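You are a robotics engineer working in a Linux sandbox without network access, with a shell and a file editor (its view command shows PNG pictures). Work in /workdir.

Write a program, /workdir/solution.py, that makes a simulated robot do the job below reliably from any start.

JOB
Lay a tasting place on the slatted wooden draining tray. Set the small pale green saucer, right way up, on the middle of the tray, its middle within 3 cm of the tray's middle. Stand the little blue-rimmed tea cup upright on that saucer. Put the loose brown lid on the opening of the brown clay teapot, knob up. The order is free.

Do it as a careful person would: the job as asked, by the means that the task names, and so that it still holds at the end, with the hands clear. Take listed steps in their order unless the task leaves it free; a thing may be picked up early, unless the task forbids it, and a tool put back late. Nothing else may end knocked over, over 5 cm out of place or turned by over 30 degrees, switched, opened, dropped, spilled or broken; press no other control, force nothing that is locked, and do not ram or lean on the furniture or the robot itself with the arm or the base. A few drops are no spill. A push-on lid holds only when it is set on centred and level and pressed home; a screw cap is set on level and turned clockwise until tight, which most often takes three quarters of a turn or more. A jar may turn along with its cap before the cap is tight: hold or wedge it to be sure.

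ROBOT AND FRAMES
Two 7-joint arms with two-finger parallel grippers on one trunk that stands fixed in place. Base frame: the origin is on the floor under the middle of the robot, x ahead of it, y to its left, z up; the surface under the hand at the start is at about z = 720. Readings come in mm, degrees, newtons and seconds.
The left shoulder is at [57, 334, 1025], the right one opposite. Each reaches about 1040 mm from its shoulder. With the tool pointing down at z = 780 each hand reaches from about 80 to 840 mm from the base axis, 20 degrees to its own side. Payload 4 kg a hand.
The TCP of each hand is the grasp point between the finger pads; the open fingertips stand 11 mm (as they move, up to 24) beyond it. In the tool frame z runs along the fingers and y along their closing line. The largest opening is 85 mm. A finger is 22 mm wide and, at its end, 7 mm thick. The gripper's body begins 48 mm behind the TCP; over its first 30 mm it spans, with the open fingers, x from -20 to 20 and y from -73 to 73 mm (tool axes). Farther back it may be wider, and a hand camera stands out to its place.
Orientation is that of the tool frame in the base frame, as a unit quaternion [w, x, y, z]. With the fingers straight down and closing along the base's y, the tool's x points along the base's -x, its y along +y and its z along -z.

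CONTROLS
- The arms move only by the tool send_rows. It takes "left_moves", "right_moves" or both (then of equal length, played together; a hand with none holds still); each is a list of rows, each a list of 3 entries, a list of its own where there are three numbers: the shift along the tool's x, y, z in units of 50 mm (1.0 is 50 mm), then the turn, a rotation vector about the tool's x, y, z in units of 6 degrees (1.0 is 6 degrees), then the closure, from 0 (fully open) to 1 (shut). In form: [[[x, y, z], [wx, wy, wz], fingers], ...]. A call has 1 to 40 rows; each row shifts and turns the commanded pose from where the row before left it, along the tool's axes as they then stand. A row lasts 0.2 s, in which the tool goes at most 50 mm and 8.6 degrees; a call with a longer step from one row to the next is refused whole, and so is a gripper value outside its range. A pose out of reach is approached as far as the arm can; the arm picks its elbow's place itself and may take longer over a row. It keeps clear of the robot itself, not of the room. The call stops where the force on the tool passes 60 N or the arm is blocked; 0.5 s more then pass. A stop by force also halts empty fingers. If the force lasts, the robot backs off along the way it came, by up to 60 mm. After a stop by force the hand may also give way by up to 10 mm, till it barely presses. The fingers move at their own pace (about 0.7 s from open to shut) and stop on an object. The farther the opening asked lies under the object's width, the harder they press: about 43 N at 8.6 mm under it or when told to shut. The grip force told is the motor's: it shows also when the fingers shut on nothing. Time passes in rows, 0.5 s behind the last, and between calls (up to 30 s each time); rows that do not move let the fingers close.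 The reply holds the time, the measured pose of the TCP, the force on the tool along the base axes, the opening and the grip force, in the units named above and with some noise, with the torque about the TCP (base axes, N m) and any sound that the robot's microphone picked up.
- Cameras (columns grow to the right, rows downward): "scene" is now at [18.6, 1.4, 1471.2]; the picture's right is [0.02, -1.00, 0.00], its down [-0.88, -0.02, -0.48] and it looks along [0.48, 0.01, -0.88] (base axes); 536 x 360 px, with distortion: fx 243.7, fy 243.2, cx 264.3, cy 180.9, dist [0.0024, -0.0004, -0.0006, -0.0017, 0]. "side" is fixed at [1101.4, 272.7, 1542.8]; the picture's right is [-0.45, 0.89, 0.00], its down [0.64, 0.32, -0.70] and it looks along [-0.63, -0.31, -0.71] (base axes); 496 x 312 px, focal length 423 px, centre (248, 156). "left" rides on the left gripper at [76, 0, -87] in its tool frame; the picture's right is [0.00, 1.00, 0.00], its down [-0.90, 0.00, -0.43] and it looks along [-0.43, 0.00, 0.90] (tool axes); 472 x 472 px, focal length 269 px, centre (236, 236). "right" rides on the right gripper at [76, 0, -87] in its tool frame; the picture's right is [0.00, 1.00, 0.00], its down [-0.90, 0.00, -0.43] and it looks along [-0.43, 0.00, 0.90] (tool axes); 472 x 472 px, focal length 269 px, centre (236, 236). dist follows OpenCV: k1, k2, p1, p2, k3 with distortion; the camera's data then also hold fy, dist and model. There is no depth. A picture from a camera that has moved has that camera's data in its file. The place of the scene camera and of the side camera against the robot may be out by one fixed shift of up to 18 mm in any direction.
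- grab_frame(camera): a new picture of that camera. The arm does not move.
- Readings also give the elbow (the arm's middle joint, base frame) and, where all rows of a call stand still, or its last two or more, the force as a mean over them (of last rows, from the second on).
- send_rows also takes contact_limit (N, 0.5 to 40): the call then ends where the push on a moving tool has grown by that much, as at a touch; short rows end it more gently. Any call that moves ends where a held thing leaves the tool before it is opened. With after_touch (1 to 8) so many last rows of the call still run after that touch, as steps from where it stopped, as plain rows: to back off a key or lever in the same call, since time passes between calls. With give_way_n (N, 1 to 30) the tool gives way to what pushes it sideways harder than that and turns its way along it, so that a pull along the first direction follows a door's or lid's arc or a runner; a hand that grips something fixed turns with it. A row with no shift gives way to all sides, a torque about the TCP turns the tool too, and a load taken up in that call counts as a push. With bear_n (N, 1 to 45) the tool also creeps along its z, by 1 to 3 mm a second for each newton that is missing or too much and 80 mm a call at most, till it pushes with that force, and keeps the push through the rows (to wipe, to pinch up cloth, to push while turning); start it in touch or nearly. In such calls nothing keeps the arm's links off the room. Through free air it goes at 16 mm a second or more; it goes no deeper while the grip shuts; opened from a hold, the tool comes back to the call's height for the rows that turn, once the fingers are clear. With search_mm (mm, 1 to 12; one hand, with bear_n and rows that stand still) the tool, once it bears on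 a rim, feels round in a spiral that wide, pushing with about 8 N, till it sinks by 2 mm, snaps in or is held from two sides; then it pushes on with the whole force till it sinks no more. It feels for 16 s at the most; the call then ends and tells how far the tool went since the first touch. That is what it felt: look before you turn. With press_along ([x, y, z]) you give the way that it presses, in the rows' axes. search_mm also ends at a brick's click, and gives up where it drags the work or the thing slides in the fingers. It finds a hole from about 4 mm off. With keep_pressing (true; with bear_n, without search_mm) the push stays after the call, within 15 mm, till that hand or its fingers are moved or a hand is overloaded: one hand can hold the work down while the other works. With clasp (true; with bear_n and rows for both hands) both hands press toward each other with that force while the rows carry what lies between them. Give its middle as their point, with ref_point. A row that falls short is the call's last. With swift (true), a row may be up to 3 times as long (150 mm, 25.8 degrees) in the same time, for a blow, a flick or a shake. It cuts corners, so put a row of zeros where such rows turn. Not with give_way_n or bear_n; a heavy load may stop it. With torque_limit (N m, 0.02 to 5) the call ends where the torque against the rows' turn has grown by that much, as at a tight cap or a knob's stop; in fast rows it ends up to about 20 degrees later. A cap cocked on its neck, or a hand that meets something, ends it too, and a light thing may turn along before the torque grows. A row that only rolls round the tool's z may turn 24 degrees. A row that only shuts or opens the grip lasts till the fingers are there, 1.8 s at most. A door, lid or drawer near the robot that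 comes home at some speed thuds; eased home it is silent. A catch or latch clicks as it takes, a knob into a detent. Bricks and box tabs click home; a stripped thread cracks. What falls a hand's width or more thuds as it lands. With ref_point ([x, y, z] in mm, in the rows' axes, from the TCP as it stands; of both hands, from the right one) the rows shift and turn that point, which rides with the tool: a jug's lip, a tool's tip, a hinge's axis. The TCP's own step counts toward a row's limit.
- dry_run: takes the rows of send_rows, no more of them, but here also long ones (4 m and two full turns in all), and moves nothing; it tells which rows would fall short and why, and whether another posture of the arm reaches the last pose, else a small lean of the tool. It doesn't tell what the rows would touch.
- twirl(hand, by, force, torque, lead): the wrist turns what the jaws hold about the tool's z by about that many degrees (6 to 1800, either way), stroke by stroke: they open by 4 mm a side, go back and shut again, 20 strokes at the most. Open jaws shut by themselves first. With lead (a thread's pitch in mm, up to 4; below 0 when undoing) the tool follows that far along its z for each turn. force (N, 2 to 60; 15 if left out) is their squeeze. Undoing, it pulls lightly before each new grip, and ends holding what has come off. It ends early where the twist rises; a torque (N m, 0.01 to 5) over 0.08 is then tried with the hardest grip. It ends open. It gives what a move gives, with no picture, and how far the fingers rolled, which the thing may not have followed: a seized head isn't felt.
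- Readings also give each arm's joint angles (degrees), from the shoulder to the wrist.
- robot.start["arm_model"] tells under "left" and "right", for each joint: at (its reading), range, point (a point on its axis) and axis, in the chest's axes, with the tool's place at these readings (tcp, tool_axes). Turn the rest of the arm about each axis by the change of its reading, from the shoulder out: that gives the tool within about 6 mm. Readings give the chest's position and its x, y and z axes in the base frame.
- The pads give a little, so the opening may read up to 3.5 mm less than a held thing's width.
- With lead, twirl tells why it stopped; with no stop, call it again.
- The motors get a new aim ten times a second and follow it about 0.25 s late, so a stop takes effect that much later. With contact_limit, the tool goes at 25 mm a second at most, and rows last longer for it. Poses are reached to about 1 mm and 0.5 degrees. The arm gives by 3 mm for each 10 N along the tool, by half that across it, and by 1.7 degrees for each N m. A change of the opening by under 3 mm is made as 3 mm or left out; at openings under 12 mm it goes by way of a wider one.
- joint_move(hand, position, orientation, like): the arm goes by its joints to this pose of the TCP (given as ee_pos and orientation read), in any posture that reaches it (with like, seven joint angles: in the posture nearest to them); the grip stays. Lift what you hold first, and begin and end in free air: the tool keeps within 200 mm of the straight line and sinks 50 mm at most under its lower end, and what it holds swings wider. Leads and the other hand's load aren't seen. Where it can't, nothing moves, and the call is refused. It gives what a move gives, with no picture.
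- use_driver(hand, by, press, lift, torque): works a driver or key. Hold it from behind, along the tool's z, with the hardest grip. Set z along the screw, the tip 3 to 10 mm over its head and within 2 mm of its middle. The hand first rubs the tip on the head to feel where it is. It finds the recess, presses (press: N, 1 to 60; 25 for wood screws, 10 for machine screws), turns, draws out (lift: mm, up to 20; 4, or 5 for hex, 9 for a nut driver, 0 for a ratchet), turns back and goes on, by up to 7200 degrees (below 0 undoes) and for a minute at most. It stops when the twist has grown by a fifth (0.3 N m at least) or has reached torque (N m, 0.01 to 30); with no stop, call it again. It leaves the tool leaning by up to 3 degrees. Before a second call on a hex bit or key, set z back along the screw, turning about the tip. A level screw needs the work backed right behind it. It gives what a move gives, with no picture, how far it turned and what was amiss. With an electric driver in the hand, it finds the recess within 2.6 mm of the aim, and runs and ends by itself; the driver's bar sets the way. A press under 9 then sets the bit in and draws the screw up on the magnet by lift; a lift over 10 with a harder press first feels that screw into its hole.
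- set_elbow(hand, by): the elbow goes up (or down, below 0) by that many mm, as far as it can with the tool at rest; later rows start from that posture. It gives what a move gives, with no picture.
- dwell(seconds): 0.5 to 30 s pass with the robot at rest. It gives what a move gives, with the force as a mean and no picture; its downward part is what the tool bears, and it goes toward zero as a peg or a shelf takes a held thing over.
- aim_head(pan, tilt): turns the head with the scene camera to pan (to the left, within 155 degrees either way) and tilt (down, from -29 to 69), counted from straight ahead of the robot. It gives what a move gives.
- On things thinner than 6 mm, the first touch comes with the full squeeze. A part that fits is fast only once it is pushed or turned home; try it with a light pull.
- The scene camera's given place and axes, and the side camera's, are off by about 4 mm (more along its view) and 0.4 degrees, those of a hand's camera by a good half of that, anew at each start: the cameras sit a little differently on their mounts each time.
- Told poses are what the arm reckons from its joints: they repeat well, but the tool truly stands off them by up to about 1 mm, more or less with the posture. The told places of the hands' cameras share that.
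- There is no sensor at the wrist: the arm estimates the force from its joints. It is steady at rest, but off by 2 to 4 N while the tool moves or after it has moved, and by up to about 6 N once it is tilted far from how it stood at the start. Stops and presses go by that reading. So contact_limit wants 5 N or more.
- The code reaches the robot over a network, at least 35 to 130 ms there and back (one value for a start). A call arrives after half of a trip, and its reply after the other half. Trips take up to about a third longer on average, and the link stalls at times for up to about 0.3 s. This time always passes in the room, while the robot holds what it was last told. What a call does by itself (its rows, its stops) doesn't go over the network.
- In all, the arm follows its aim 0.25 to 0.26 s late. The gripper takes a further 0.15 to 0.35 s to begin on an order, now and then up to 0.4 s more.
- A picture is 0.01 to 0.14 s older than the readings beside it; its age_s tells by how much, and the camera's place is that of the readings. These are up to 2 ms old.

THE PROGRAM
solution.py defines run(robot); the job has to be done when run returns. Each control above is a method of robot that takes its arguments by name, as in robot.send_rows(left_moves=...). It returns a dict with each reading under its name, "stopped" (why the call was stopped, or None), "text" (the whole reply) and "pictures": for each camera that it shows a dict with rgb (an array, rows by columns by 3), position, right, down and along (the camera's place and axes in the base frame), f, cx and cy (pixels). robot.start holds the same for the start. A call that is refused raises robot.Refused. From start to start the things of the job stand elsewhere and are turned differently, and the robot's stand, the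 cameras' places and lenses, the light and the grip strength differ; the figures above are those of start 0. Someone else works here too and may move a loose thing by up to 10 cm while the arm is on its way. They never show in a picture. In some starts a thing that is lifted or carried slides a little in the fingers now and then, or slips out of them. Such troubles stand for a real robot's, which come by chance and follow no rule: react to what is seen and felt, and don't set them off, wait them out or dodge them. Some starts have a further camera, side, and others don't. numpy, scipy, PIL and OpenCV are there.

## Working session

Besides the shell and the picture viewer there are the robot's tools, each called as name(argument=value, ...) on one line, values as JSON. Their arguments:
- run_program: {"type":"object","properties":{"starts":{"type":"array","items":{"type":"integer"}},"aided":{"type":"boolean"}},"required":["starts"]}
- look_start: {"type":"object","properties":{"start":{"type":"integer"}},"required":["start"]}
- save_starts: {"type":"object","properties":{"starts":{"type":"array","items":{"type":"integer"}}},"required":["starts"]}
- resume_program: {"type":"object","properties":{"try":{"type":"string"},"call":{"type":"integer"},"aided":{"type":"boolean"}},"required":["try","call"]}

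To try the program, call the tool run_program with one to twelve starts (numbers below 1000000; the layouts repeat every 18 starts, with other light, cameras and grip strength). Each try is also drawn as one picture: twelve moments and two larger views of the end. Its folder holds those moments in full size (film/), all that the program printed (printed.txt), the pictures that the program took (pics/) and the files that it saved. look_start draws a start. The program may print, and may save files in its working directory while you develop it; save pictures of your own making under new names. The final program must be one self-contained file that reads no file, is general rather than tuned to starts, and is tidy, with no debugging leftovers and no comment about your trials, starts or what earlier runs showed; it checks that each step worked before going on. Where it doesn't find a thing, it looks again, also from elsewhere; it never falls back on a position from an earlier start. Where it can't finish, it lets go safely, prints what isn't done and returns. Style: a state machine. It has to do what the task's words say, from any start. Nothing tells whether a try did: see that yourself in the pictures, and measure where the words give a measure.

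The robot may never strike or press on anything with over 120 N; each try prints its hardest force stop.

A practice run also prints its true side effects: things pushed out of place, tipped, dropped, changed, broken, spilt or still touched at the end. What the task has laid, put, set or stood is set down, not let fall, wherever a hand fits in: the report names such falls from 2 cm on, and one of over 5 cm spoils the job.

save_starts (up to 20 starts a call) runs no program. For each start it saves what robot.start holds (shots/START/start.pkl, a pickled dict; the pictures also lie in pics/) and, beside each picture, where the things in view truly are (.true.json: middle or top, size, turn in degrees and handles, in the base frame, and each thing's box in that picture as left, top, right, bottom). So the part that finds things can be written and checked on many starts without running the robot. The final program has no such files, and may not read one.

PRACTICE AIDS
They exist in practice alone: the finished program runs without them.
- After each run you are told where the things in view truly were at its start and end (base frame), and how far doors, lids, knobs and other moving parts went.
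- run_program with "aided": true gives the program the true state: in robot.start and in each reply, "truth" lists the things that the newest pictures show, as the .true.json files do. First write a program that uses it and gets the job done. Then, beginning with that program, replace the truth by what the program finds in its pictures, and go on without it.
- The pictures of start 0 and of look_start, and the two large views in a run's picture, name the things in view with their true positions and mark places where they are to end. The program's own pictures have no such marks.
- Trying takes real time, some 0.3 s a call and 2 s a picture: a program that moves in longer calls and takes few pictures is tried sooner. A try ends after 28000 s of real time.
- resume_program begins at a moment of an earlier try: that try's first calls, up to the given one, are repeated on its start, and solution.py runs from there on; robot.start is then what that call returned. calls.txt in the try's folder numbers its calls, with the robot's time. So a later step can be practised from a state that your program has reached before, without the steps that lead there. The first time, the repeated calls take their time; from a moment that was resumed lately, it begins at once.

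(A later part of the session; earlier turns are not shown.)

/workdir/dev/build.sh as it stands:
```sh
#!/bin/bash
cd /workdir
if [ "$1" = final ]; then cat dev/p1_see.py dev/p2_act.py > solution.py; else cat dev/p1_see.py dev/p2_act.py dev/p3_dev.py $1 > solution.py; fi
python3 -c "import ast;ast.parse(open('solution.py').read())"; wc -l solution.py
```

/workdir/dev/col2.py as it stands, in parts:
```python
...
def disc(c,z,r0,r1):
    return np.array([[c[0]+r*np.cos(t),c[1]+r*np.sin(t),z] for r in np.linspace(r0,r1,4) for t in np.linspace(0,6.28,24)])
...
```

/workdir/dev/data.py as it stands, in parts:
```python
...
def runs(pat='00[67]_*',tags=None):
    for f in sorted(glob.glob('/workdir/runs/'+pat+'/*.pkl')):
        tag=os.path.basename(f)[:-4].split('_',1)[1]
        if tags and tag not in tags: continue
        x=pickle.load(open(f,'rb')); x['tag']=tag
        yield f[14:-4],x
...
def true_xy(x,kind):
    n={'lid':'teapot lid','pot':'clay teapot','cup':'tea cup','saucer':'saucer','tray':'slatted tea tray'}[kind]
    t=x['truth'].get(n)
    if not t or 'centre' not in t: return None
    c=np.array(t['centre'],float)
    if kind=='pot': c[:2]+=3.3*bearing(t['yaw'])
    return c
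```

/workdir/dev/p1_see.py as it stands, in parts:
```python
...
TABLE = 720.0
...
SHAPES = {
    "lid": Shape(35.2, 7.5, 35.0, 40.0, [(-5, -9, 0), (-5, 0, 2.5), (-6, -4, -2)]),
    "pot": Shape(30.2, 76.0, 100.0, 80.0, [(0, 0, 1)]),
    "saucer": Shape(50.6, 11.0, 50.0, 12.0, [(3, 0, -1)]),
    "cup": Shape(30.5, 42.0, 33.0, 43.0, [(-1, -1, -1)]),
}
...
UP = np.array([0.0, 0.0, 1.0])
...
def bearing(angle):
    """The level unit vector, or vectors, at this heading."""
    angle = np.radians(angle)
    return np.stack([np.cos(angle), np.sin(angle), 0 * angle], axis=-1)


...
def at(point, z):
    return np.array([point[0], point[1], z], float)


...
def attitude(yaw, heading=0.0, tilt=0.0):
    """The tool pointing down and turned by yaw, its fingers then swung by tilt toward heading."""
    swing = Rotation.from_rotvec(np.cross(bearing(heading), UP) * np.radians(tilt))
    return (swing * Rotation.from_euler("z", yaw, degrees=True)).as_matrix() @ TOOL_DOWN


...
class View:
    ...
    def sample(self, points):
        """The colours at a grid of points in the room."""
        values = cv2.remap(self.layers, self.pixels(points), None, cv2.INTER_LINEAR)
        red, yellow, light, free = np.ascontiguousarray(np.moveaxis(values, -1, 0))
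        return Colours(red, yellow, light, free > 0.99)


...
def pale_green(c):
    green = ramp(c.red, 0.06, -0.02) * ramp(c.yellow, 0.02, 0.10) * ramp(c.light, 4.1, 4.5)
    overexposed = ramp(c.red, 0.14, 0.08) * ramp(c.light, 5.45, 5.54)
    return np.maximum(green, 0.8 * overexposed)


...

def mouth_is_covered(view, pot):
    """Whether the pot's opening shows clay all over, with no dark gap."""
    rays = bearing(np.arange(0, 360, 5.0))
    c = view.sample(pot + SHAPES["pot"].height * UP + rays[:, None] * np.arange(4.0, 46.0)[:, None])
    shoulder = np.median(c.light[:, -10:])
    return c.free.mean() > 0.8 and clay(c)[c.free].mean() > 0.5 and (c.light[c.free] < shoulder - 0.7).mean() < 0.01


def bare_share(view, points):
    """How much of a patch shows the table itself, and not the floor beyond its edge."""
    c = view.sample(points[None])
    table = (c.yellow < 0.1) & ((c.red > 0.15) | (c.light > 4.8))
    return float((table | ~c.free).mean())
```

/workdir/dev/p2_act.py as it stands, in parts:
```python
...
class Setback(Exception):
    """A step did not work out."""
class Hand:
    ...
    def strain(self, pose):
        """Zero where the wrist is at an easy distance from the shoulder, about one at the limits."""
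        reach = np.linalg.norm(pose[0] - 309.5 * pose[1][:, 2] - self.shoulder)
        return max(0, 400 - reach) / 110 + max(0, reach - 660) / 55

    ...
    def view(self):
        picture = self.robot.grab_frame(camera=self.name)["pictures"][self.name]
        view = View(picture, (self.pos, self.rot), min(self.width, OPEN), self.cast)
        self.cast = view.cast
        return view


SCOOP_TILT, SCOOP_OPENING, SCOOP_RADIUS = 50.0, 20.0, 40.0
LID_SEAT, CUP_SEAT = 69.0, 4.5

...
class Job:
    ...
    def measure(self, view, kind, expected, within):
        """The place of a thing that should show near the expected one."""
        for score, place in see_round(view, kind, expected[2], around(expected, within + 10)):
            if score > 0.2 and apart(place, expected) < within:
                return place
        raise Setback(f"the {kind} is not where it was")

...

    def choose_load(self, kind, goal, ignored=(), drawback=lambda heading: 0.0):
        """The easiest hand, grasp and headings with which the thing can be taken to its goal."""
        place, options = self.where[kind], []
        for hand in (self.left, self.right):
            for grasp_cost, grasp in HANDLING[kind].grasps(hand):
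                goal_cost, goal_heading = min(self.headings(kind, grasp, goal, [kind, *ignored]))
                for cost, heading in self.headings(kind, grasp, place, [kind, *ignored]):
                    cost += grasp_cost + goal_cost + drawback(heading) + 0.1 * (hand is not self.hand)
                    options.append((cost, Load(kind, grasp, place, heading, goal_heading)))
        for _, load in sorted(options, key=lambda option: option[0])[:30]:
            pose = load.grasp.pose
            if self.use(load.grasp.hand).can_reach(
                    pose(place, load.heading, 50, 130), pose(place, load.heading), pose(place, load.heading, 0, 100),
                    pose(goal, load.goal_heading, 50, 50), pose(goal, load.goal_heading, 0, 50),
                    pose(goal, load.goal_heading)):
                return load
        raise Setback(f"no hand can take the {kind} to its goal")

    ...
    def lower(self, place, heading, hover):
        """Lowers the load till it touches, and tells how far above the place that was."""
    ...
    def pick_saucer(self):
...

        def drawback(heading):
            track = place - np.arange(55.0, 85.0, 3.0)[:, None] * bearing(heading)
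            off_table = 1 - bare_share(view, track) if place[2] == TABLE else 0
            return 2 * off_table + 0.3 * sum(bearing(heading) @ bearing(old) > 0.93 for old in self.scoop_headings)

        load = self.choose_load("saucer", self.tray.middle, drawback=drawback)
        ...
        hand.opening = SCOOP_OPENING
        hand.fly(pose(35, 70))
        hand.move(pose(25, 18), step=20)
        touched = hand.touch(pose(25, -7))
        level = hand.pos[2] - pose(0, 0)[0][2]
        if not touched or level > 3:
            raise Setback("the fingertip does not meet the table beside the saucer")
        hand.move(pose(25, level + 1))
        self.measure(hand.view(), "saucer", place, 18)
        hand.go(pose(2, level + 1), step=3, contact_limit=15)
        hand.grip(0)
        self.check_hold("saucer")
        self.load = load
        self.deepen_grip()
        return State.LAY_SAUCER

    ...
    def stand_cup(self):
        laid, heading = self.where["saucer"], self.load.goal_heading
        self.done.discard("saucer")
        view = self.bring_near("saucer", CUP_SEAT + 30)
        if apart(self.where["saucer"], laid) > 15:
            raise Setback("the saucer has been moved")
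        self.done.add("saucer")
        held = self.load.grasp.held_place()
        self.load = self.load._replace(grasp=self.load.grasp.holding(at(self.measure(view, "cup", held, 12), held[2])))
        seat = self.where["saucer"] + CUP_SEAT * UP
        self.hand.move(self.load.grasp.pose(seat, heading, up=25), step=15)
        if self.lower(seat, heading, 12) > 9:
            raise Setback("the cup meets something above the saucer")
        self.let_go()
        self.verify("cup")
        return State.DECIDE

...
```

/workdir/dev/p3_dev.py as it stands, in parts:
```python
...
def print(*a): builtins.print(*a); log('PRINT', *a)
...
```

```bash
cd /workdir && cat dev/mont.py dev/data.py dev/ev3.py; ls runs/011_start1/pics | head -40; grep -n -i "cup" dev/aided.py | head -30
```

```text
import sys,pickle
from PIL import Image
import numpy as np
def load(f):
    if f.endswith('.pkl'): return Image.fromarray(pickle.load(open(f,'rb'))['pic']['rgb'])
    return Image.open(f).convert('RGB')
out,cols,scale=sys.argv[1],int(sys.argv[2]),float(sys.argv[3])
ims=[load(f) for f in sys.argv[4:]]
ims=[i.resize((int(i.width*scale),int(i.height*scale)),Image.LANCZOS) for i in ims]
w=max(i.width for i in ims);h=max(i.height for i in ims)
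W=Image.new('RGB',(w*cols,h*((len(ims)+cols-1)//cols)))
for k,i in enumerate(ims): W.paste(i,((k%cols)*w,(k//cols)*h))
W.save(out)
import pickle,glob,json,os,numpy as np
def shots():
    for d in sorted(glob.glob('/workdir/shots/*'),key=lambda s:int(s.split('/')[-1])):
        s=pickle.load(open(d+'/start.pkl','rb')); th={}
        for f in glob.glob(d+'/pics/*.true.json'):
            for t in json.load(open(f))['things']: th[t['name']]={**th.get(t['name'],{}),**t}
        for c,p in s['pictures'].items():
            yield d.split('/')[-1]+':'+c,{'pic':p,'truth':th,'cam':c,'read':s,'tag':'start'}
def runs(pat='00[67]_*',tags=None):
    for f in sorted(glob.glob('/workdir/runs/'+pat+'/*.pkl')):
        tag=os.path.basename(f)[:-4].split('_',1)[1]
        if tags and tag not in tags: continue
        x=pickle.load(open(f,'rb')); x['tag']=tag
        yield f[14:-4],x
def bearing(d): return np.array([np.cos(np.radians(d)),np.sin(np.radians(d))])
def true_xy(x,kind):
    n={'lid':'teapot lid','pot':'clay teapot','cup':'tea cup','saucer':'saucer','tray':'slatted tea tray'}[kind]
    t=x['truth'].get(n)
    if not t or 'centre' not in t: return None
    c=np.array(t['centre'],float)
    if kind=='pot': c[:2]+=3.3*bearing(t['yaw'])
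    return c
import sys; sys.path.insert(0,'dev')
from data import shots,runs,true_xy,pickle,glob
from p1_see import *
import itertools, time
np.set_printoptions(precision=1,suppress=True,linewidth=200)
CAST={}
def view(n,x):
    r=x['read']; h=x['cam']
    R=Rotation.from_quat(r[h+'_orientation'],scalar_first=True).as_matrix()
    key=(n.split('/')[0],h)
    v=View(x['pic'],(np.array(r[h+'_ee_pos']),R),r[h+'_width'],CAST.get(key)); CAST[key]=v.cast
    return v
NAME={'lid':'teapot lid','pot':'clay teapot','cup':'tea cup','saucer':'saucer'}
if __name__=='__main__':
  res={k:[] for k in SHAPES}
  for n,x in itertools.chain(shots(),runs(tags=['survey','lidfar','lidnear','lidpre','potlook','liddone','tray','saucerfar','saucernear','cupfar','cupnear','cuppre','saucerdone','cupover','cupdone'])):
    if x['cam'] not in('left','right'): continue
    v=view(n,x)
    for k in SHAPES:
        c=true_xy(x,k)
        if c is None: continue
        floor=c[2]-{'lid':20,'pot':40,'cup':21.5,'saucer':6}[k]
        l=true_xy(x,'lid')
        present=not(k=='pot' and l is not None and l[2]>800 and apart(l,c)<20) and x['truth'][NAME[k]].get('tilt',0)<10 and not (k=='lid' and floor>725)
        if k=='lid' and floor>725: floor=720
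        ring=at(c,floor+SHAPES[k].height)+bearing(np.arange(0,360,10.))*(SHAPES[k].radius+4)
        vis=v.sample(ring[None]).free.mean()*present
        S=see_round(v,k,floor)
        t=[s for s in S if apart(s.place,c)<15 and present]; f=[s for s in S if apart(s.place,c)>=15 or not present]
        res[k].append((n,vis,t[0].score if t else 0,f[0].score if f else 0,f[0].place if f else None,c,t[0].place-at(c,floor) if t else None,x['tag']))
  pickle.dump(res,open('/tmp/res.pkl','wb'))
  print('cast',np.round(np.percentile(np.array(list(CAST.values())),[0,50,100],axis=0),2).tolist())
  for k,r in res.items():
    t=sorted([(s,n,vis) for n,vis,s,*_ in r if vis>0.7]); f=sorted([(f,n,p,c) for n,vis,s,f,p,c,*_ in r],key=lambda a:-a[0])
    print(k,len(t),'true pct',np.round(np.percentile([a[0] for a in t],[0,5,25,50]),2).tolist())
    for a in t[:7]: print('   low %.2f %s vis %.2f'%a)
    for a in f[:7]: print('   false %.2f %s %s true %s'%a)
    for tag in sorted({a[7] for a in r}):
        e=np.array([a[6] for a in r if a[7]==tag and a[6] is not None and a[1]>0.5])
        if len(e)>5: print('     ',tag,len(e),'mean',e.mean(0),'sd',e.std(0),'min score %.2f'%min(a[2] for a in r if a[7]==tag and a[1]>0.5))
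000_left.json
000_left.png
000_right.json
000_right.png
000_scene.json
000_scene.png
000_side.json
000_side.png
008_right.json
008_right.png
011_right.json
011_right.png
014_left.json
014_left.png
017_left.json
017_left.png
020_left.json
020_left.png
024_left.json
024_left.png
029_left.json
029_left.png
037_left.json
037_left.png
046_left.json
046_left.png
049_left.json
049_left.png
051_left.json
051_left.png
059_left.json
059_left.png
063_left.json
063_left.png
065_left.json
065_left.png
073_left.json
073_left.png
077_left.json
077_left.png
86:        print(tag, [(n, s.T[n]['centre'], s.T[n].get('tilt')) for n in ('saucer', 'tea cup', 'teapot lid', 'clay teapot') if n in [t['name'] for t in r['truth']]])
106:        for f in (s.lid, s.saucer, s.cup):
156:                q = s.xy('tea cup'); clear = min(np.linalg.norm((p + R @ v - q)[:2]) for v in ([0, 0, 20], [0, 0, -20], [0, 0, -60], [76, 0, -87]))
192:    def cup(s):
193:        n = 'tea cup'; c = s.xy(n); g = s.xy('saucer'); cands = []
205:        print('cup approach', cost, name, tilt, hd)
207:        h.go((at(c - 40 * bearing(hd), 900), R)); s.pic(h.name, 'cupfar'); c = s.xy(n)
208:        h.go((at(c - 30 * bearing(hd), 820), R)); s.pic(h.name, 'cupnear'); c = s.xy(n)
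209:        h.go((at(c, 790), R), (at(c, 760), R), step=5, contact_limit=10); s.pic(h.name, 'cuppre')
212:        h.go((at(c, 820), R), step=10); s.pic(h.name, 'cuplift')
213:        if h.width < 50: h.grip(85); h.go((at(h.pos, 880), R)); s.pic(h.name, 'cuplost'); return False
214:        h.go((at(g - 70 * bearing(hd2), 828), R2), step=25); s.pic(h.name, 'cupover'); g = s.xy('saucer')
215:        if h.width < 50: h.grip(85); h.go((at(h.pos, 880), R)); s.pic(h.name, 'cuplost'); return False
216:        h.go((at(g, 820), R2), step=15); s.pic(h.name, 'cupover2')
217:        h.go((at(g, 785), R2), step=2, contact_limit=6); print('cup dz', h.pos[2] - 760); s.pic(h.name, 'cupset')
219:        h.go((at(g - 25 * bearing(hd2), 890), R2), step=20); s.pic(h.name, 'cupdone')
```

```bash
cd /workdir && python3 dev/mont.py /tmp/m.png 3 0.9 runs/011_start1/12_pick_saucer.pkl runs/011_start1/18_pick_saucer.pkl runs/011_start3/11_pick_saucer.pkl runs/011_start1/24_stand_cup.pkl runs/011_start1/07_seat_lid.pkl runs/011_start1/25_stand_cup.pkl
```

```text
(no output)
```

View /tmp/m.png

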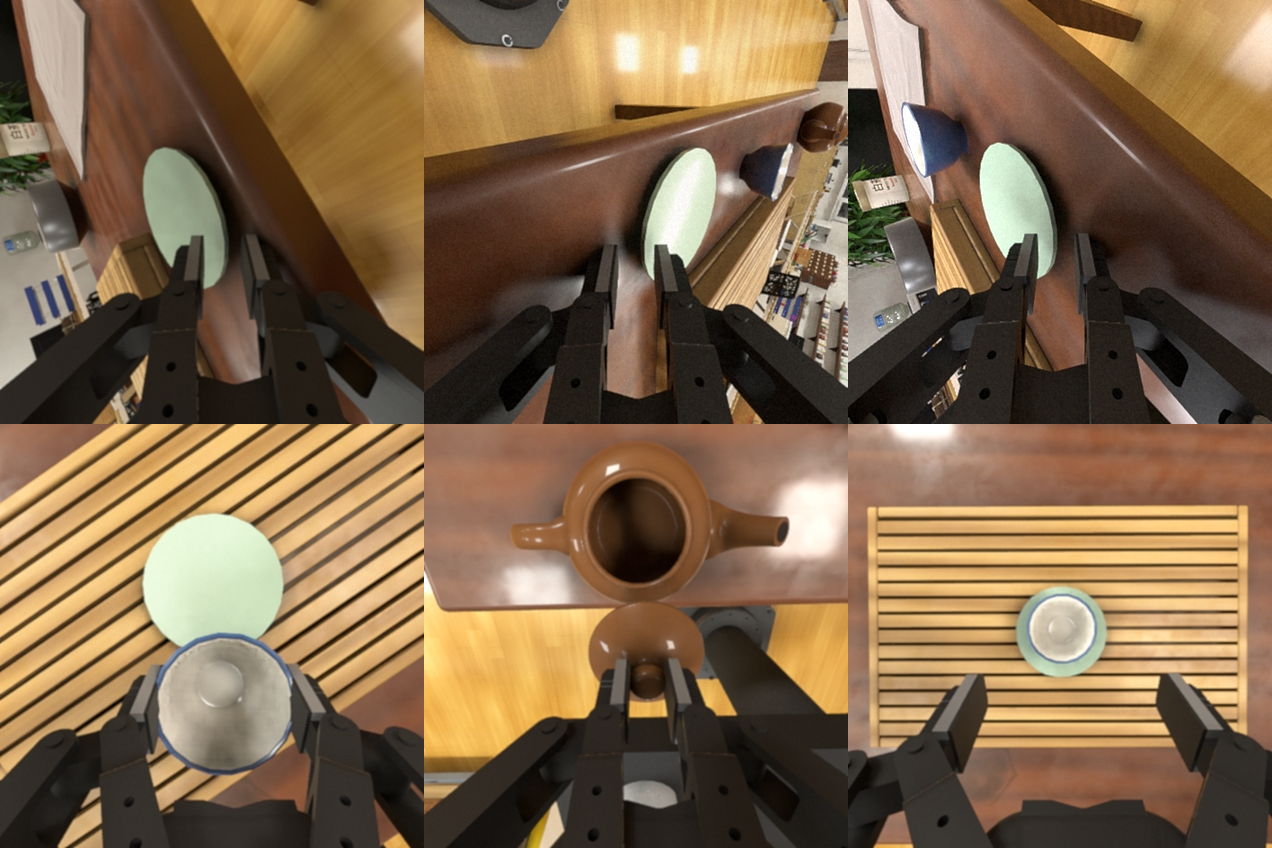

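```bash
cd /workdir && python3 - <<'E'
import re
p='dev/p2_act.py'; s=open(p).read()
s=s.replace("LID_SEAT, CUP_SEAT = 69.0, 4.5","LID_SEAT, CUP_SEAT = 69.0, 12.0")
s=s.replace("if self.lower(seat, heading, 12) > 9:","if self.lower(seat, heading, 12) > 6:")
s=s.replace("""drawback=lambda heading: 0.0):""","""drawback=lambda grasp, heading: 0.0):""")
s=s.replace("goal_cost + drawback(heading) +","goal_cost + drawback(grasp, heading) +")
s=s.replace("""        def drawback(heading):
            track = place - np.arange(55.0, 85.0, 3.0)[:, None] * bearing(heading)
            off_table = 1 - bare_share(view, track) if place[2] == TABLE else 0
            return 2 * off_table + 0.3 * sum(bearing(heading) @ bearing(old) > 0.93 for old in self.scoop_headings)
""","""        def drawback(grasp, heading):
            track = place - np.arange(55.0, 85.0, 3.0)[:, None] * bearing(heading)
            off_table = 1 - bare_share(view, track) if place[2] == TABLE else 0
            regrip = (place + 30 * bearing(heading) + 116 * UP, attitude(heading + grasp.roll))
            repeats = sum(bearing(heading) @ bearing(old) > 0.93 for old in self.scoop_headings)
            return 2 * off_table + grasp.hand.strain(regrip) + 0.3 * repeats
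""")
s=s.replace("""        self.measure(hand.view(), "saucer", place, 18)
""","""        if not saucer_shows(hand.view(), place):
            raise Setback("the saucer is not where it was")
""")
open(p,'w').write(s)
p='dev/p1_see.py'; s=open(p).read()
s=s.replace('''def mouth_is_covered(view, pot):
    """Whether the pot's opening shows clay all over, with no dark gap."""
    rays = bearing(np.arange(0, 360, 5.0))
    c = view.sample(pot + SHAPES["pot"].height * UP + rays[:, None] * np.arange(4.0, 46.0)[:, None])
''','''def disc(middle, radius):
    """A grid of points on a level disc, by heading and then by distance from the middle."""
    return middle + bearing(np.arange(0, 360, 5.0))[:, None] * np.arange(4.0, radius)[:, None]


def saucer_shows(view, place):
    """Whether the saucer's colour fills the place where its top should be."""
    c = view.sample(disc(place + SHAPES["saucer"].height * UP, 36))
    return c.free.mean() > 0.3 and (pale_green(c)[c.free] > 0.3).mean() > 0.75


def mouth_is_covered(view, pot):
    """Whether the pot's opening shows clay all over, with no dark gap."""
    c = view.sample(disc(pot + SHAPES["pot"].height * UP, 46))
''')
open(p,'w').write(s)
E
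cat > dev/ev5.py <<'E'
import sys; sys.path.insert(0,'dev')
from ev3 import *
for pat in sys.argv[1:]:
  for n,x in runs(pat):
    if x['cam'] not in ('left','right'): continue
    v=view(n,x); r=x['read']; h=x['cam']
    if not (15<r[h+'_width']<25 and r[h+'_ee_pos'][2]<790): continue
    c=true_xy(x,'saucer')
    if c is None: continue
    out=[]
    for d in ([0,0],[7,0],[0,7],[-7,0],[0,-7],[50,0],[0,50],[-50,0],[0,-50]):
        q=v.sample(disc(at(c[:2]+d,c[2]-6+11),36))
        out.append('%.2f/%.2f'%(q.free.mean(),(pale_green(q)[q.free]>0.3).mean()))
    print(n,*out)
E
python3 dev/ev5.py '011_*' '010_*' '008_*' '007_*' | grep -i saucer
```

```text
011_start1/12_pick_saucer 0.78/0.99 0.77/0.99 0.64/0.96 0.80/0.98 0.87/0.99 0.86/0.23 0.58/0.20 0.98/0.64 1.00/0.27
011_start1/15_pick_saucer 0.77/0.99 0.77/0.99 0.64/0.96 0.80/0.98 0.87/1.00 0.86/0.23 0.57/0.20 0.98/0.65 1.00/0.28
011_start1/18_pick_saucer 0.90/1.00 0.84/1.00 0.95/1.00 0.94/1.00 0.83/1.00 0.29/0.83 1.00/0.51 1.00/0.34 0.73/0.40
011_start3/11_pick_saucer 0.84/1.00 0.81/0.99 0.74/0.99 0.87/1.00 0.92/1.00 0.70/0.60 0.65/0.22 1.00/0.43 1.00/0.60
011_start3/15_pick_saucer 0.86/1.00 0.79/0.99 0.80/1.00 0.91/1.00 0.92/1.00 0.24/0.72 0.72/0.39 1.00/0.44 1.00/0.61
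008_start10/07_saucerpre 0.75/0.99 0.67/0.98 0.84/0.99 0.83/1.00 0.66/0.99 0.45/0.45 1.00/0.53 1.00/0.53 0.60/0.53
008_start3/07_saucerpre 0.71/1.00 0.66/1.00 0.82/1.00 0.77/1.00 0.60/1.00 0.72/0.57 1.00/0.53 0.96/0.46 0.66/0.42
008_start8/07_saucerpre 0.71/1.00 0.62/1.00 0.79/1.00 0.82/1.00 0.66/1.00 0.17/0.46 1.00/0.39 1.00/0.47 0.50/0.81
008_start8/13_saucerpre 0.71/1.00 0.62/1.00 0.79/1.00 0.82/1.00 0.66/1.00 0.17/0.48 1.00/0.39 1.00/0.46 0.50/0.79
007_start1/15_saucerpre 0.72/1.00 0.60/1.00 0.78/1.00 0.82/1.00 0.68/1.00 0.14/0.62 1.00/0.49 1.00/0.33 0.55/0.72
007_start10/15_saucerpre 0.73/0.99 0.65/0.97 0.82/0.99 0.80/0.99 0.64/0.98 0.46/0.45 1.00/0.53 1.00/0.54 0.60/0.52
007_start10/21_saucerpre 0.73/0.92 0.65/0.90 0.82/0.92 0.80/0.94 0.64/0.93 0.46/0.38 1.00/0.50 1.00/0.54 0.61/0.50
007_start11/15_saucerpre 0.75/1.00 0.64/1.00 0.80/1.00 0.85/1.00 0.71/1.00 0.16/0.52 1.00/0.64 1.00/0.40 0.56/0.60
007_start12/15_saucerpre 0.72/1.00 0.63/1.00 0.80/1.00 0.82/1.00 0.67/1.00 0.18/0.57 1.00/0.50 1.00/0.49 0.51/0.76
007_start2/18_saucerpre 0.75/1.00 0.65/0.99 0.82/1.00 0.84/1.00 0.70/1.00 0.19/0.57 1.00/0.63 1.00/0.43 0.51/0.69
007_start3/15_saucerpre 0.71/1.00 0.67/1.00 0.82/1.00 0.78/1.00 0.61/1.00 0.73/0.58 1.00/0.53 0.97/0.44 0.67/0.42
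007_start3/22_saucerpre 0.75/1.00 0.69/1.00 0.84/1.00 0.81/1.00 0.65/1.00 0.72/0.63 1.00/0.52 0.97/0.40 0.65/0.46
007_start3/28_saucerpre 0.72/1.00 0.67/1.00 0.83/1.00 0.79/1.00 0.62/1.00 0.73/0.65 1.00/0.55 0.97/0.45 0.66/0.42
007_start4/18_saucerpre 0.73/1.00 0.73/1.00 0.84/1.00 0.75/1.00 0.61/1.00 0.93/0.60 1.00/0.43 0.88/0.40 0.56/0.31
007_start5/15_saucerpre 0.54/1.00 0.50/1.00 0.42/1.00 0.56/0.99 0.60/1.00 0.15/0.86 0.32/0.16 0.72/0.53 0.04/1.00
007_start5/19_saucerpre 0.70/1.00 0.61/0.99 0.79/1.00 0.81/1.00 0.65/1.00 0.17/0.52 1.00/0.57 1.00/0.43 0.50/0.74
007_start6/15_saucerpre 0.71/1.00 0.62/1.00 0.80/1.00 0.81/1.00 0.65/1.00 0.18/0.43 1.00/0.51 1.00/0.49 0.50/0.75
007_start7/18_saucerpre 0.71/1.00 0.64/1.00 0.81/1.00 0.80/1.00 0.63/1.00 0.44/0.59 1.00/0.55 1.00/0.47 0.61/0.61
007_start7/24_saucerpre 0.70/1.00 0.63/1.00 0.81/1.00 0.78/1.00 0.61/1.00 0.44/0.58 1.00/0.51 1.00/0.46 0.60/0.62
007_start8/15_saucerpre 0.70/1.00 0.61/1.00 0.79/1.00 0.81/1.00 0.65/1.00 0.17/0.50 1.00/0.40 1.00/0.46 0.50/0.79
007_start8/21_saucerpre 0.73/1.00 0.63/1.00 0.81/1.00 0.82/1.00 0.67/1.00 0.19/0.50 1.00/0.38 1.00/0.46 0.50/0.80
007_start9/18_saucerpre 0.74/1.00 0.64/1.00 0.81/1.00 0.83/1.00 0.67/1.00 0.20/0.57 1.00/0.61 1.00/0.51 0.50/0.77
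```

```bash
cd /workdir && sed -i 's/(pale_green(c)\[c.free\] > 0.3).mean() > 0.75/(pale_green(c)[c.free] > 0.3).mean() > 0.85/' dev/p1_see.py && dev/build.sh
```

```text
1098 solution.py
```

run_program(starts=[0,2,3,4,5,6,7,13,14,15,16,17], aided=true)

```text
start 0: the program ran to its end; ended at 183 s after 89 calls; force stops 0; side effects: none; picture: runs/012_start0/film.png
truly, at the start (base frame, mm): saucer middle [523.0, -409.0, 726.0], turned 74.0 degrees; slatted tea tray top top [772.0, -100.0, 755.0], turned -90.0 degrees; tea cup middle [529.0, 114.0, 741.0], turned 127.0 degrees; teapot lid middle [416.0, 117.0, 740.0], turned -5.0 degrees; clay teapot middle [547.0, 313.0, 760.0], turned 115.0 degrees; slatted tea tray middle [772.0, -100.0, 737.0], turned -90.0 degrees; leaf dish middle [852.0, 270.0, 738.0], turned -90.0 degrees
truly, at the end (base frame, mm): saucer middle [774.0, -96.0, 761.0], turned 154.0 degrees; slatted tea tray top top [772.0, -100.0, 755.0], turned -90.0 degrees; tea cup middle [774.0, -97.0, 788.0], turned 100.0 degrees; teapot lid middle [546.0, 314.0, 809.0], turned 14.0 degrees; clay teapot middle [547.0, 313.0, 760.0], turned 115.0 degrees; tea cloth middle [562.0, -621.0, 723.0], its own corners [[414.0, -500.0, 723.0], [438.0, -759.0, 724.0], [700.0, -738.0, 724.0], [676.0, -480.0, 726.0]], 100% lying open

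start 2: the program ran to its end; ended at 187 s after 96 calls; force stops 0; side effects: none; picture: runs/012_start2/film.png
truly, at the start (base frame, mm): saucer middle [578.0, -127.0, 726.0], turned 7.0 degrees; slatted tea tray top top [826.0, -50.0, 755.0], turned -90.0 degrees; tea cup middle [496.0, 95.0, 741.0], turned -144.0 degrees; teapot lid middle [602.0, 102.0, 740.0], turned -10.0 degrees; clay teapot middle [485.0, 355.0, 760.0], turned 159.0 degrees; slatted tea tray middle [826.0, -50.0, 737.0], turned -90.0 degrees
truly, at the end (base frame, mm): saucer middle [819.0, -53.0, 761.0], turned 48.0 degrees; slatted tea tray top top [826.0, -50.0, 755.0], turned -90.0 degrees; tea cup middle [820.0, -52.0, 788.0], turned -168.0 degrees; teapot lid middle [483.0, 356.0, 809.0], turned 17.0 degrees; clay teapot middle [485.0, 355.0, 760.0], turned 159.0 degrees; tea cloth middle [612.0, -571.0, 723.0], its own corners [[464.0, -450.0, 723.0], [488.0, -709.0, 724.0], [750.0, -689.0, 724.0], [726.0, -430.0, 726.0]], 100% lying open

start 3: the program ran to its end; ended at 177 s after 99 calls; force stops 0; side effects: none; picture: runs/012_start3/film.png
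truly, at the start (base frame, mm): saucer middle [449.0, -335.0, 726.0], turned 99.0 degrees; slatted tea tray top top [700.0, -231.0, 755.0], turned -90.0 degrees; tea cup middle [471.0, -452.0, 741.0], turned 96.0 degrees; teapot lid middle [471.0, -75.0, 740.0], turned 10.0 degrees; clay teapot middle [495.0, 321.0, 760.0], turned -94.0 degrees; leaf dish middle [780.0, 139.0, 738.0], turned -90.0 degrees; slatted tea tray middle [700.0, -231.0, 737.0], turned -90.0 degrees; tea cloth middle [562.0, -671.0, 723.0], its own corners [[414.0, -550.0, 723.0], [438.0, -809.0, 724.0], [700.0, -788.0, 724.0], [676.0, -530.0, 726.0]], 100% lying open
truly, at the end (base frame, mm): saucer middle [699.0, -234.0, 761.0], turned 132.0 degrees; slatted tea tray top top [700.0, -231.0, 755.0], turned -90.0 degrees; tea cup middle [700.0, -235.0, 788.0], turned 46.0 degrees; teapot lid middle [496.0, 317.0, 809.0], turned 50.0 degrees; clay teapot middle [495.0, 321.0, 760.0], turned -94.0 degrees; tea cloth middle [562.0, -671.0, 723.0], its own corners [[414.0, -550.0, 723.0], [438.0, -809.0, 724.0], [700.0, -788.0, 724.0], [676.0, -530.0, 726.0]], 100% lying open
PICK_SAUCER: the saucer is not where it was

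start 4: the program ran to its end; ended at 183 s after 88 calls; force stops 0; side effects: none; picture: runs/012_start4/film.png
truly, at the start (base frame, mm): saucer middle [638.0, -403.0, 726.0], turned 28.0 degrees; slatted tea tray top top [746.0, -100.0, 755.0], turned -90.0 degrees; tea cup middle [406.0, -122.0, 741.0], turned -158.0 degrees; teapot lid middle [429.0, 46.0, 740.0], turned 83.0 degrees; clay teapot middle [608.0, 341.0, 760.0], turned -139.0 degrees; slatted tea tray middle [746.0, -100.0, 737.0], turned -90.0 degrees
truly, at the end (base frame, mm): saucer middle [737.0, -101.0, 761.0], turned 10.0 degrees; slatted tea tray top top [746.0, -100.0, 755.0], turned -90.0 degrees; tea cup middle [737.0, -101.0, 788.0], turned -144.0 degrees; teapot lid middle [607.0, 339.0, 809.0], turned 122.0 degrees; clay teapot middle [608.0, 341.0, 760.0], turned -139.0 degrees; tea cloth middle [562.0, -621.0, 723.0], its own corners [[414.0, -500.0, 723.0], [438.0, -759.0, 724.0], [700.0, -738.0, 724.0], [676.0, -480.0, 726.0]], 100% lying open

start 5: the program ran to its end; ended at 163 s after 85 calls; force stops 0; side effects: none; picture: runs/012_start5/film.png
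truly, at the start (base frame, mm): saucer middle [412.0, -270.0, 726.0], turned 62.0 degrees; slatted tea tray top top [700.0, 6.0, 755.0], turned -90.0 degrees; tea cup middle [509.0, -49.0, 741.0], turned -172.0 degrees; teapot lid middle [490.0, 217.0, 740.0], turned -26.0 degrees; clay teapot middle [441.0, 396.0, 760.0], turned 152.0 degrees; slatted tea tray middle [700.0, 6.0, 737.0], turned -90.0 degrees; leaf dish middle [780.0, 376.0, 738.0], turned -90.0 degrees
truly, at the end (base frame, mm): saucer middle [698.0, -4.0, 761.0], turned 177.0 degrees; slatted tea tray top top [700.0, 6.0, 755.0], turned -90.0 degrees; tea cup middle [699.0, -5.0, 788.0], turned -147.0 degrees; teapot lid middle [439.0, 397.0, 809.0], turned -2.0 degrees; clay teapot middle [441.0, 396.0, 760.0], turned 152.0 degrees; tea cloth middle [562.0, -571.0, 723.0], its own corners [[414.0, -450.0, 723.0], [438.0, -709.0, 724.0], [700.0, -688.0, 724.0], [676.0, -430.0, 726.0]], 100% lying open

start 6: the program ran to its end; ended at 208 s after 111 calls; force stops 0; side effects: none; picture: runs/012_start6/film.png
truly, at the start (base frame, mm): saucer middle [494.0, -316.0, 726.0], turned -24.0 degrees; slatted tea tray top top [787.0, -50.0, 755.0], turned -90.0 degrees; tea cup middle [487.0, -86.0, 741.0], turned -34.0 degrees; teapot lid middle [487.0, 271.0, 740.0], turned -95.0 degrees; clay teapot middle [729.0, 421.0, 760.0], turned -88.0 degrees; leaf dish middle [867.0, 320.0, 738.0], turned -90.0 degrees; slatted tea tray middle [787.0, -50.0, 737.0], turned -90.0 degrees
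truly, at the end (base frame, mm): saucer middle [781.0, -48.0, 761.0], turned 48.0 degrees; slatted tea tray top top [787.0, -50.0, 755.0], turned -90.0 degrees; tea cup middle [782.0, -49.0, 788.0], turned 1.0 degrees; teapot lid middle [729.0, 418.0, 809.0], turned -76.0 degrees; clay teapot middle [729.0, 421.0, 760.0], turned -88.0 degrees; tea cloth middle [612.0, -571.0, 723.0], its own corners [[464.0, -450.0, 723.0], [488.0, -709.0, 724.0], [750.0, -689.0, 724.0], [726.0, -430.0, 726.0]], 100% lying open
PICK_LID: the lid is not where it was

start 7: the program ran to its end; ended at 186 s after 101 calls; force stops 0; side effects: none; picture: runs/012_start7/film.png
truly, at the start (base frame, mm): saucer middle [447.0, -379.0, 726.0], turned -84.0 degrees; slatted tea tray top top [742.0, -150.0, 755.0], turned -90.0 degrees; tea cup middle [446.0, -55.0, 741.0], turned 113.0 degrees; teapot lid middle [416.0, 184.0, 740.0], turned 148.0 degrees; clay teapot middle [584.0, 277.0, 760.0], turned -59.0 degrees; slatted tea tray middle [742.0, -150.0, 737.0], turned -90.0 degrees; leaf dish middle [822.0, 220.0, 738.0], turned -90.0 degrees
truly, at the end (base frame, mm): saucer middle [735.0, -147.0, 761.0], turned -12.0 degrees; slatted tea tray top top [742.0, -150.0, 755.0], turned -90.0 degrees; tea cup middle [737.0, -146.0, 788.0], turned 93.0 degrees; teapot lid middle [586.0, 275.0, 809.0], turned 164.0 degrees; clay teapot middle [584.0, 277.0, 760.0], turned -59.0 degrees; tea cloth middle [562.0, -671.0, 723.0], its own corners [[414.0, -550.0, 723.0], [438.0, -809.0, 724.0], [700.0, -789.0, 724.0], [676.0, -530.0, 726.0]], 100% lying open
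PICK_SAUCER: the saucer is not where it was

start 13: the program ran to its end; ended at 168 s after 85 calls; force stops 0; side effects: none; picture: runs/012_start13/film.png
truly, at the start (base frame, mm): saucer middle [465.0, -206.0, 726.0], turned -10.0 degrees; slatted tea tray top top [700.0, -8.0, 755.0], turned -90.0 degrees; tea cup middle [391.0, -7.0, 741.0], turned -137.0 degrees; teapot lid middle [498.0, 154.0, 740.0], turned -72.0 degrees; clay teapot middle [557.0, 331.0, 760.0], turned -172.0 degrees; slatted tea tray middle [700.0, -8.0, 737.0], turned -90.0 degrees; leaf dish middle [780.0, 362.0, 738.0], turned -90.0 degrees
truly, at the end (base frame, mm): saucer middle [699.0, -10.0, 761.0], turned -73.0 degrees; slatted tea tray top top [700.0, -8.0, 755.0], turned -90.0 degrees; tea cup middle [699.0, -9.0, 788.0], turned -87.0 degrees; teapot lid middle [554.0, 331.0, 809.0], turned -48.0 degrees; clay teapot middle [557.0, 331.0, 760.0], turned -172.0 degrees; tea cloth middle [562.0, -571.0, 723.0], its own corners [[414.0, -450.0, 723.0], [438.0, -709.0, 724.0], [700.0, -689.0, 724.0], [676.0, -430.0, 726.0]], 100% lying open

start 14: the program ran to its end; ended at 216 s after 103 calls; force stops 0; side effects: none; picture: runs/012_start14/film.png
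truly, at the start (base frame, mm): saucer middle [406.0, -314.0, 726.0], turned 122.0 degrees; slatted tea tray top top [700.0, -125.0, 755.0], turned -90.0 degrees; tea cup middle [389.0, -167.0, 741.0], turned 78.0 degrees; teapot lid middle [476.0, 94.0, 740.0], turned -179.0 degrees; clay teapot middle [581.0, 333.0, 760.0], turned -159.0 degrees; slatted tea tray middle [700.0, -125.0, 737.0], turned -90.0 degrees; tea cloth middle [562.0, -621.0, 723.0], its own corners [[414.0, -500.0, 723.0], [438.0, -759.0, 724.0], [700.0, -738.0, 724.0], [676.0, -480.0, 726.0]], 100% lying open; leaf dish middle [780.0, 245.0, 738.0], turned -90.0 degrees; slop bowl middle [840.0, -500.0, 760.0], turned -90.0 degrees
truly, at the end (base frame, mm): saucer middle [693.0, -116.0, 761.0], turned 33.0 degrees; slatted tea tray top top [700.0, -125.0, 755.0], turned -90.0 degrees; tea cup middle [693.0, -116.0, 788.0], turned 96.0 degrees; teapot lid middle [579.0, 332.0, 809.0], turned -156.0 degrees; clay teapot middle [581.0, 333.0, 760.0], turned -159.0 degrees; tea cloth middle [562.0, -621.0, 723.0], its own corners [[414.0, -500.0, 723.0], [438.0, -759.0, 724.0], [700.0, -738.0, 724.0], [676.0, -480.0, 726.0]], 100% lying open
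PICK_LID: the lid is not where it was

start 15: the program ran to its end; ended at 171 s after 98 calls; force stops 0; side effects: none; picture: runs/012_start15/film.png
truly, at the start (base frame, mm): saucer middle [435.0, -173.0, 726.0], turned 2.0 degrees; slatted tea tray top top [640.0, -100.0, 755.0], turned -90.0 degrees; tea cup middle [379.0, -15.0, 741.0], turned -4.0 degrees; teapot lid middle [408.0, 81.0, 740.0], turned -107.0 degrees; clay teapot middle [540.0, 246.0, 760.0], turned 88.0 degrees; slatted tea tray middle [640.0, -100.0, 737.0], turned -90.0 degrees; leaf dish middle [720.0, 270.0, 738.0], turned -90.0 degrees
truly, at the end (base frame, mm): saucer middle [633.0, -94.0, 761.0], turned -27.0 degrees; slatted tea tray top top [640.0, -100.0, 755.0], turned -90.0 degrees; tea cup middle [634.0, -94.0, 788.0], turned 6.0 degrees; teapot lid middle [540.0, 248.0, 809.0], turned -97.0 degrees; clay teapot middle [540.0, 246.0, 760.0], turned 88.0 degrees; tea cloth middle [562.0, -621.0, 723.0], its own corners [[414.0, -500.0, 723.0], [438.0, -759.0, 724.0], [700.0, -739.0, 724.0], [676.0, -480.0, 726.0]], 100% lying open
PICK_LID: the lid is not where it was

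start 16: the program ran to its end; ended at 188 s after 98 calls; force stops 0; side effects: none; picture: runs/012_start16/film.png
truly, at the start (base frame, mm): saucer middle [480.0, -278.0, 726.0], turned -138.0 degrees; slatted tea tray top top [710.0, -100.0, 755.0], turned -90.0 degrees; tea cup middle [491.0, 62.0, 741.0], turned 41.0 degrees; teapot lid middle [655.0, 183.0, 740.0], turned 114.0 degrees; clay teapot middle [723.0, 436.0, 760.0], turned -179.0 degrees; slatted tea tray middle [710.0, -100.0, 737.0], turned -90.0 degrees; leaf dish middle [790.0, 270.0, 738.0], turned -90.0 degrees
truly, at the end (base frame, mm): saucer middle [704.0, -105.0, 761.0], turned -28.0 degrees; slatted tea tray top top [710.0, -100.0, 755.0], turned -90.0 degrees; tea cup middle [704.0, -104.0, 788.0], turned 18.0 degrees; teapot lid middle [721.0, 435.0, 809.0], turned 152.0 degrees; clay teapot middle [723.0, 436.0, 760.0], turned -179.0 degrees; tea cloth middle [612.0, -621.0, 723.0], its own corners [[464.0, -500.0, 723.0], [488.0, -759.0, 724.0], [750.0, -739.0, 724.0], [726.0, -480.0, 726.0]], 100% lying open

start 17: the program ran to its end; ended at 572 s after 278 calls; force stops 0; side effects: none; picture: runs/012_start17/film.png
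truly, at the start (base frame, mm): saucer middle [347.0, -373.0, 726.0], turned -61.0 degrees; slatted tea tray top top [587.0, -150.0, 755.0], turned -90.0 degrees; tea cup middle [376.0, -185.0, 741.0], turned 9.0 degrees; teapot lid middle [363.0, -11.0, 740.0], turned -152.0 degrees; clay teapot middle [383.0, 280.0, 760.0], turned -118.0 degrees; slop bowl middle [790.0, -550.0, 760.0], turned -90.0 degrees; tea cloth middle [512.0, -671.0, 723.0], its own corners [[364.0, -550.0, 723.0], [388.0, -809.0, 724.0], [650.0, -789.0, 724.0], [626.0, -530.0, 726.0]], 100% lying open; slatted tea tray middle [587.0, -150.0, 737.0], turned -90.0 degrees
truly, at the end (base frame, mm): saucer middle [374.0, -321.0, 726.0], turned -75.0 degrees; slatted tea tray top top [587.0, -150.0, 755.0], turned -90.0 degrees; tea cup middle [375.0, -167.0, 741.0], turned 11.0 degrees; teapot lid middle [381.0, 277.0, 809.0], turned -145.0 degrees; clay teapot middle [383.0, 280.0, 760.0], turned -118.0 degrees; tea cloth middle [512.0, -671.0, 723.0], its own corners [[364.0, -550.0, 723.0], [388.0, -809.0, 724.0], [650.0, -789.0, 724.0], [626.0, -530.0, 726.0]], 100% lying open
SEAT_LID: stopped in row 7 (left hand): the held thing left the tool; the commanded pose is now the measured one
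PICK_LID: the lid is not where it was
LAY_SAUCER: the right hand cannot reach that far
PICK_SAUCER: the right hand cannot reach that far
LAY_SAUCER: the right hand cannot reach that far
PICK_SAUCER: the right hand cannot reach that far
LAY_SAUCER: stopped in row 8 (right hand): the held thing left the tool; the commanded pose is now the measured one
LAY_SAUCER: the right hand cannot reach that far
LAY_SAUCER: stopped in row 8 (right hand): the held thing left the tool; the commanded pose is now the measured one
LAY_SAUCER: the right hand cannot reach that far
Not done: the saucer on the middle of the tray.
Not done: the cup on the saucer.
```

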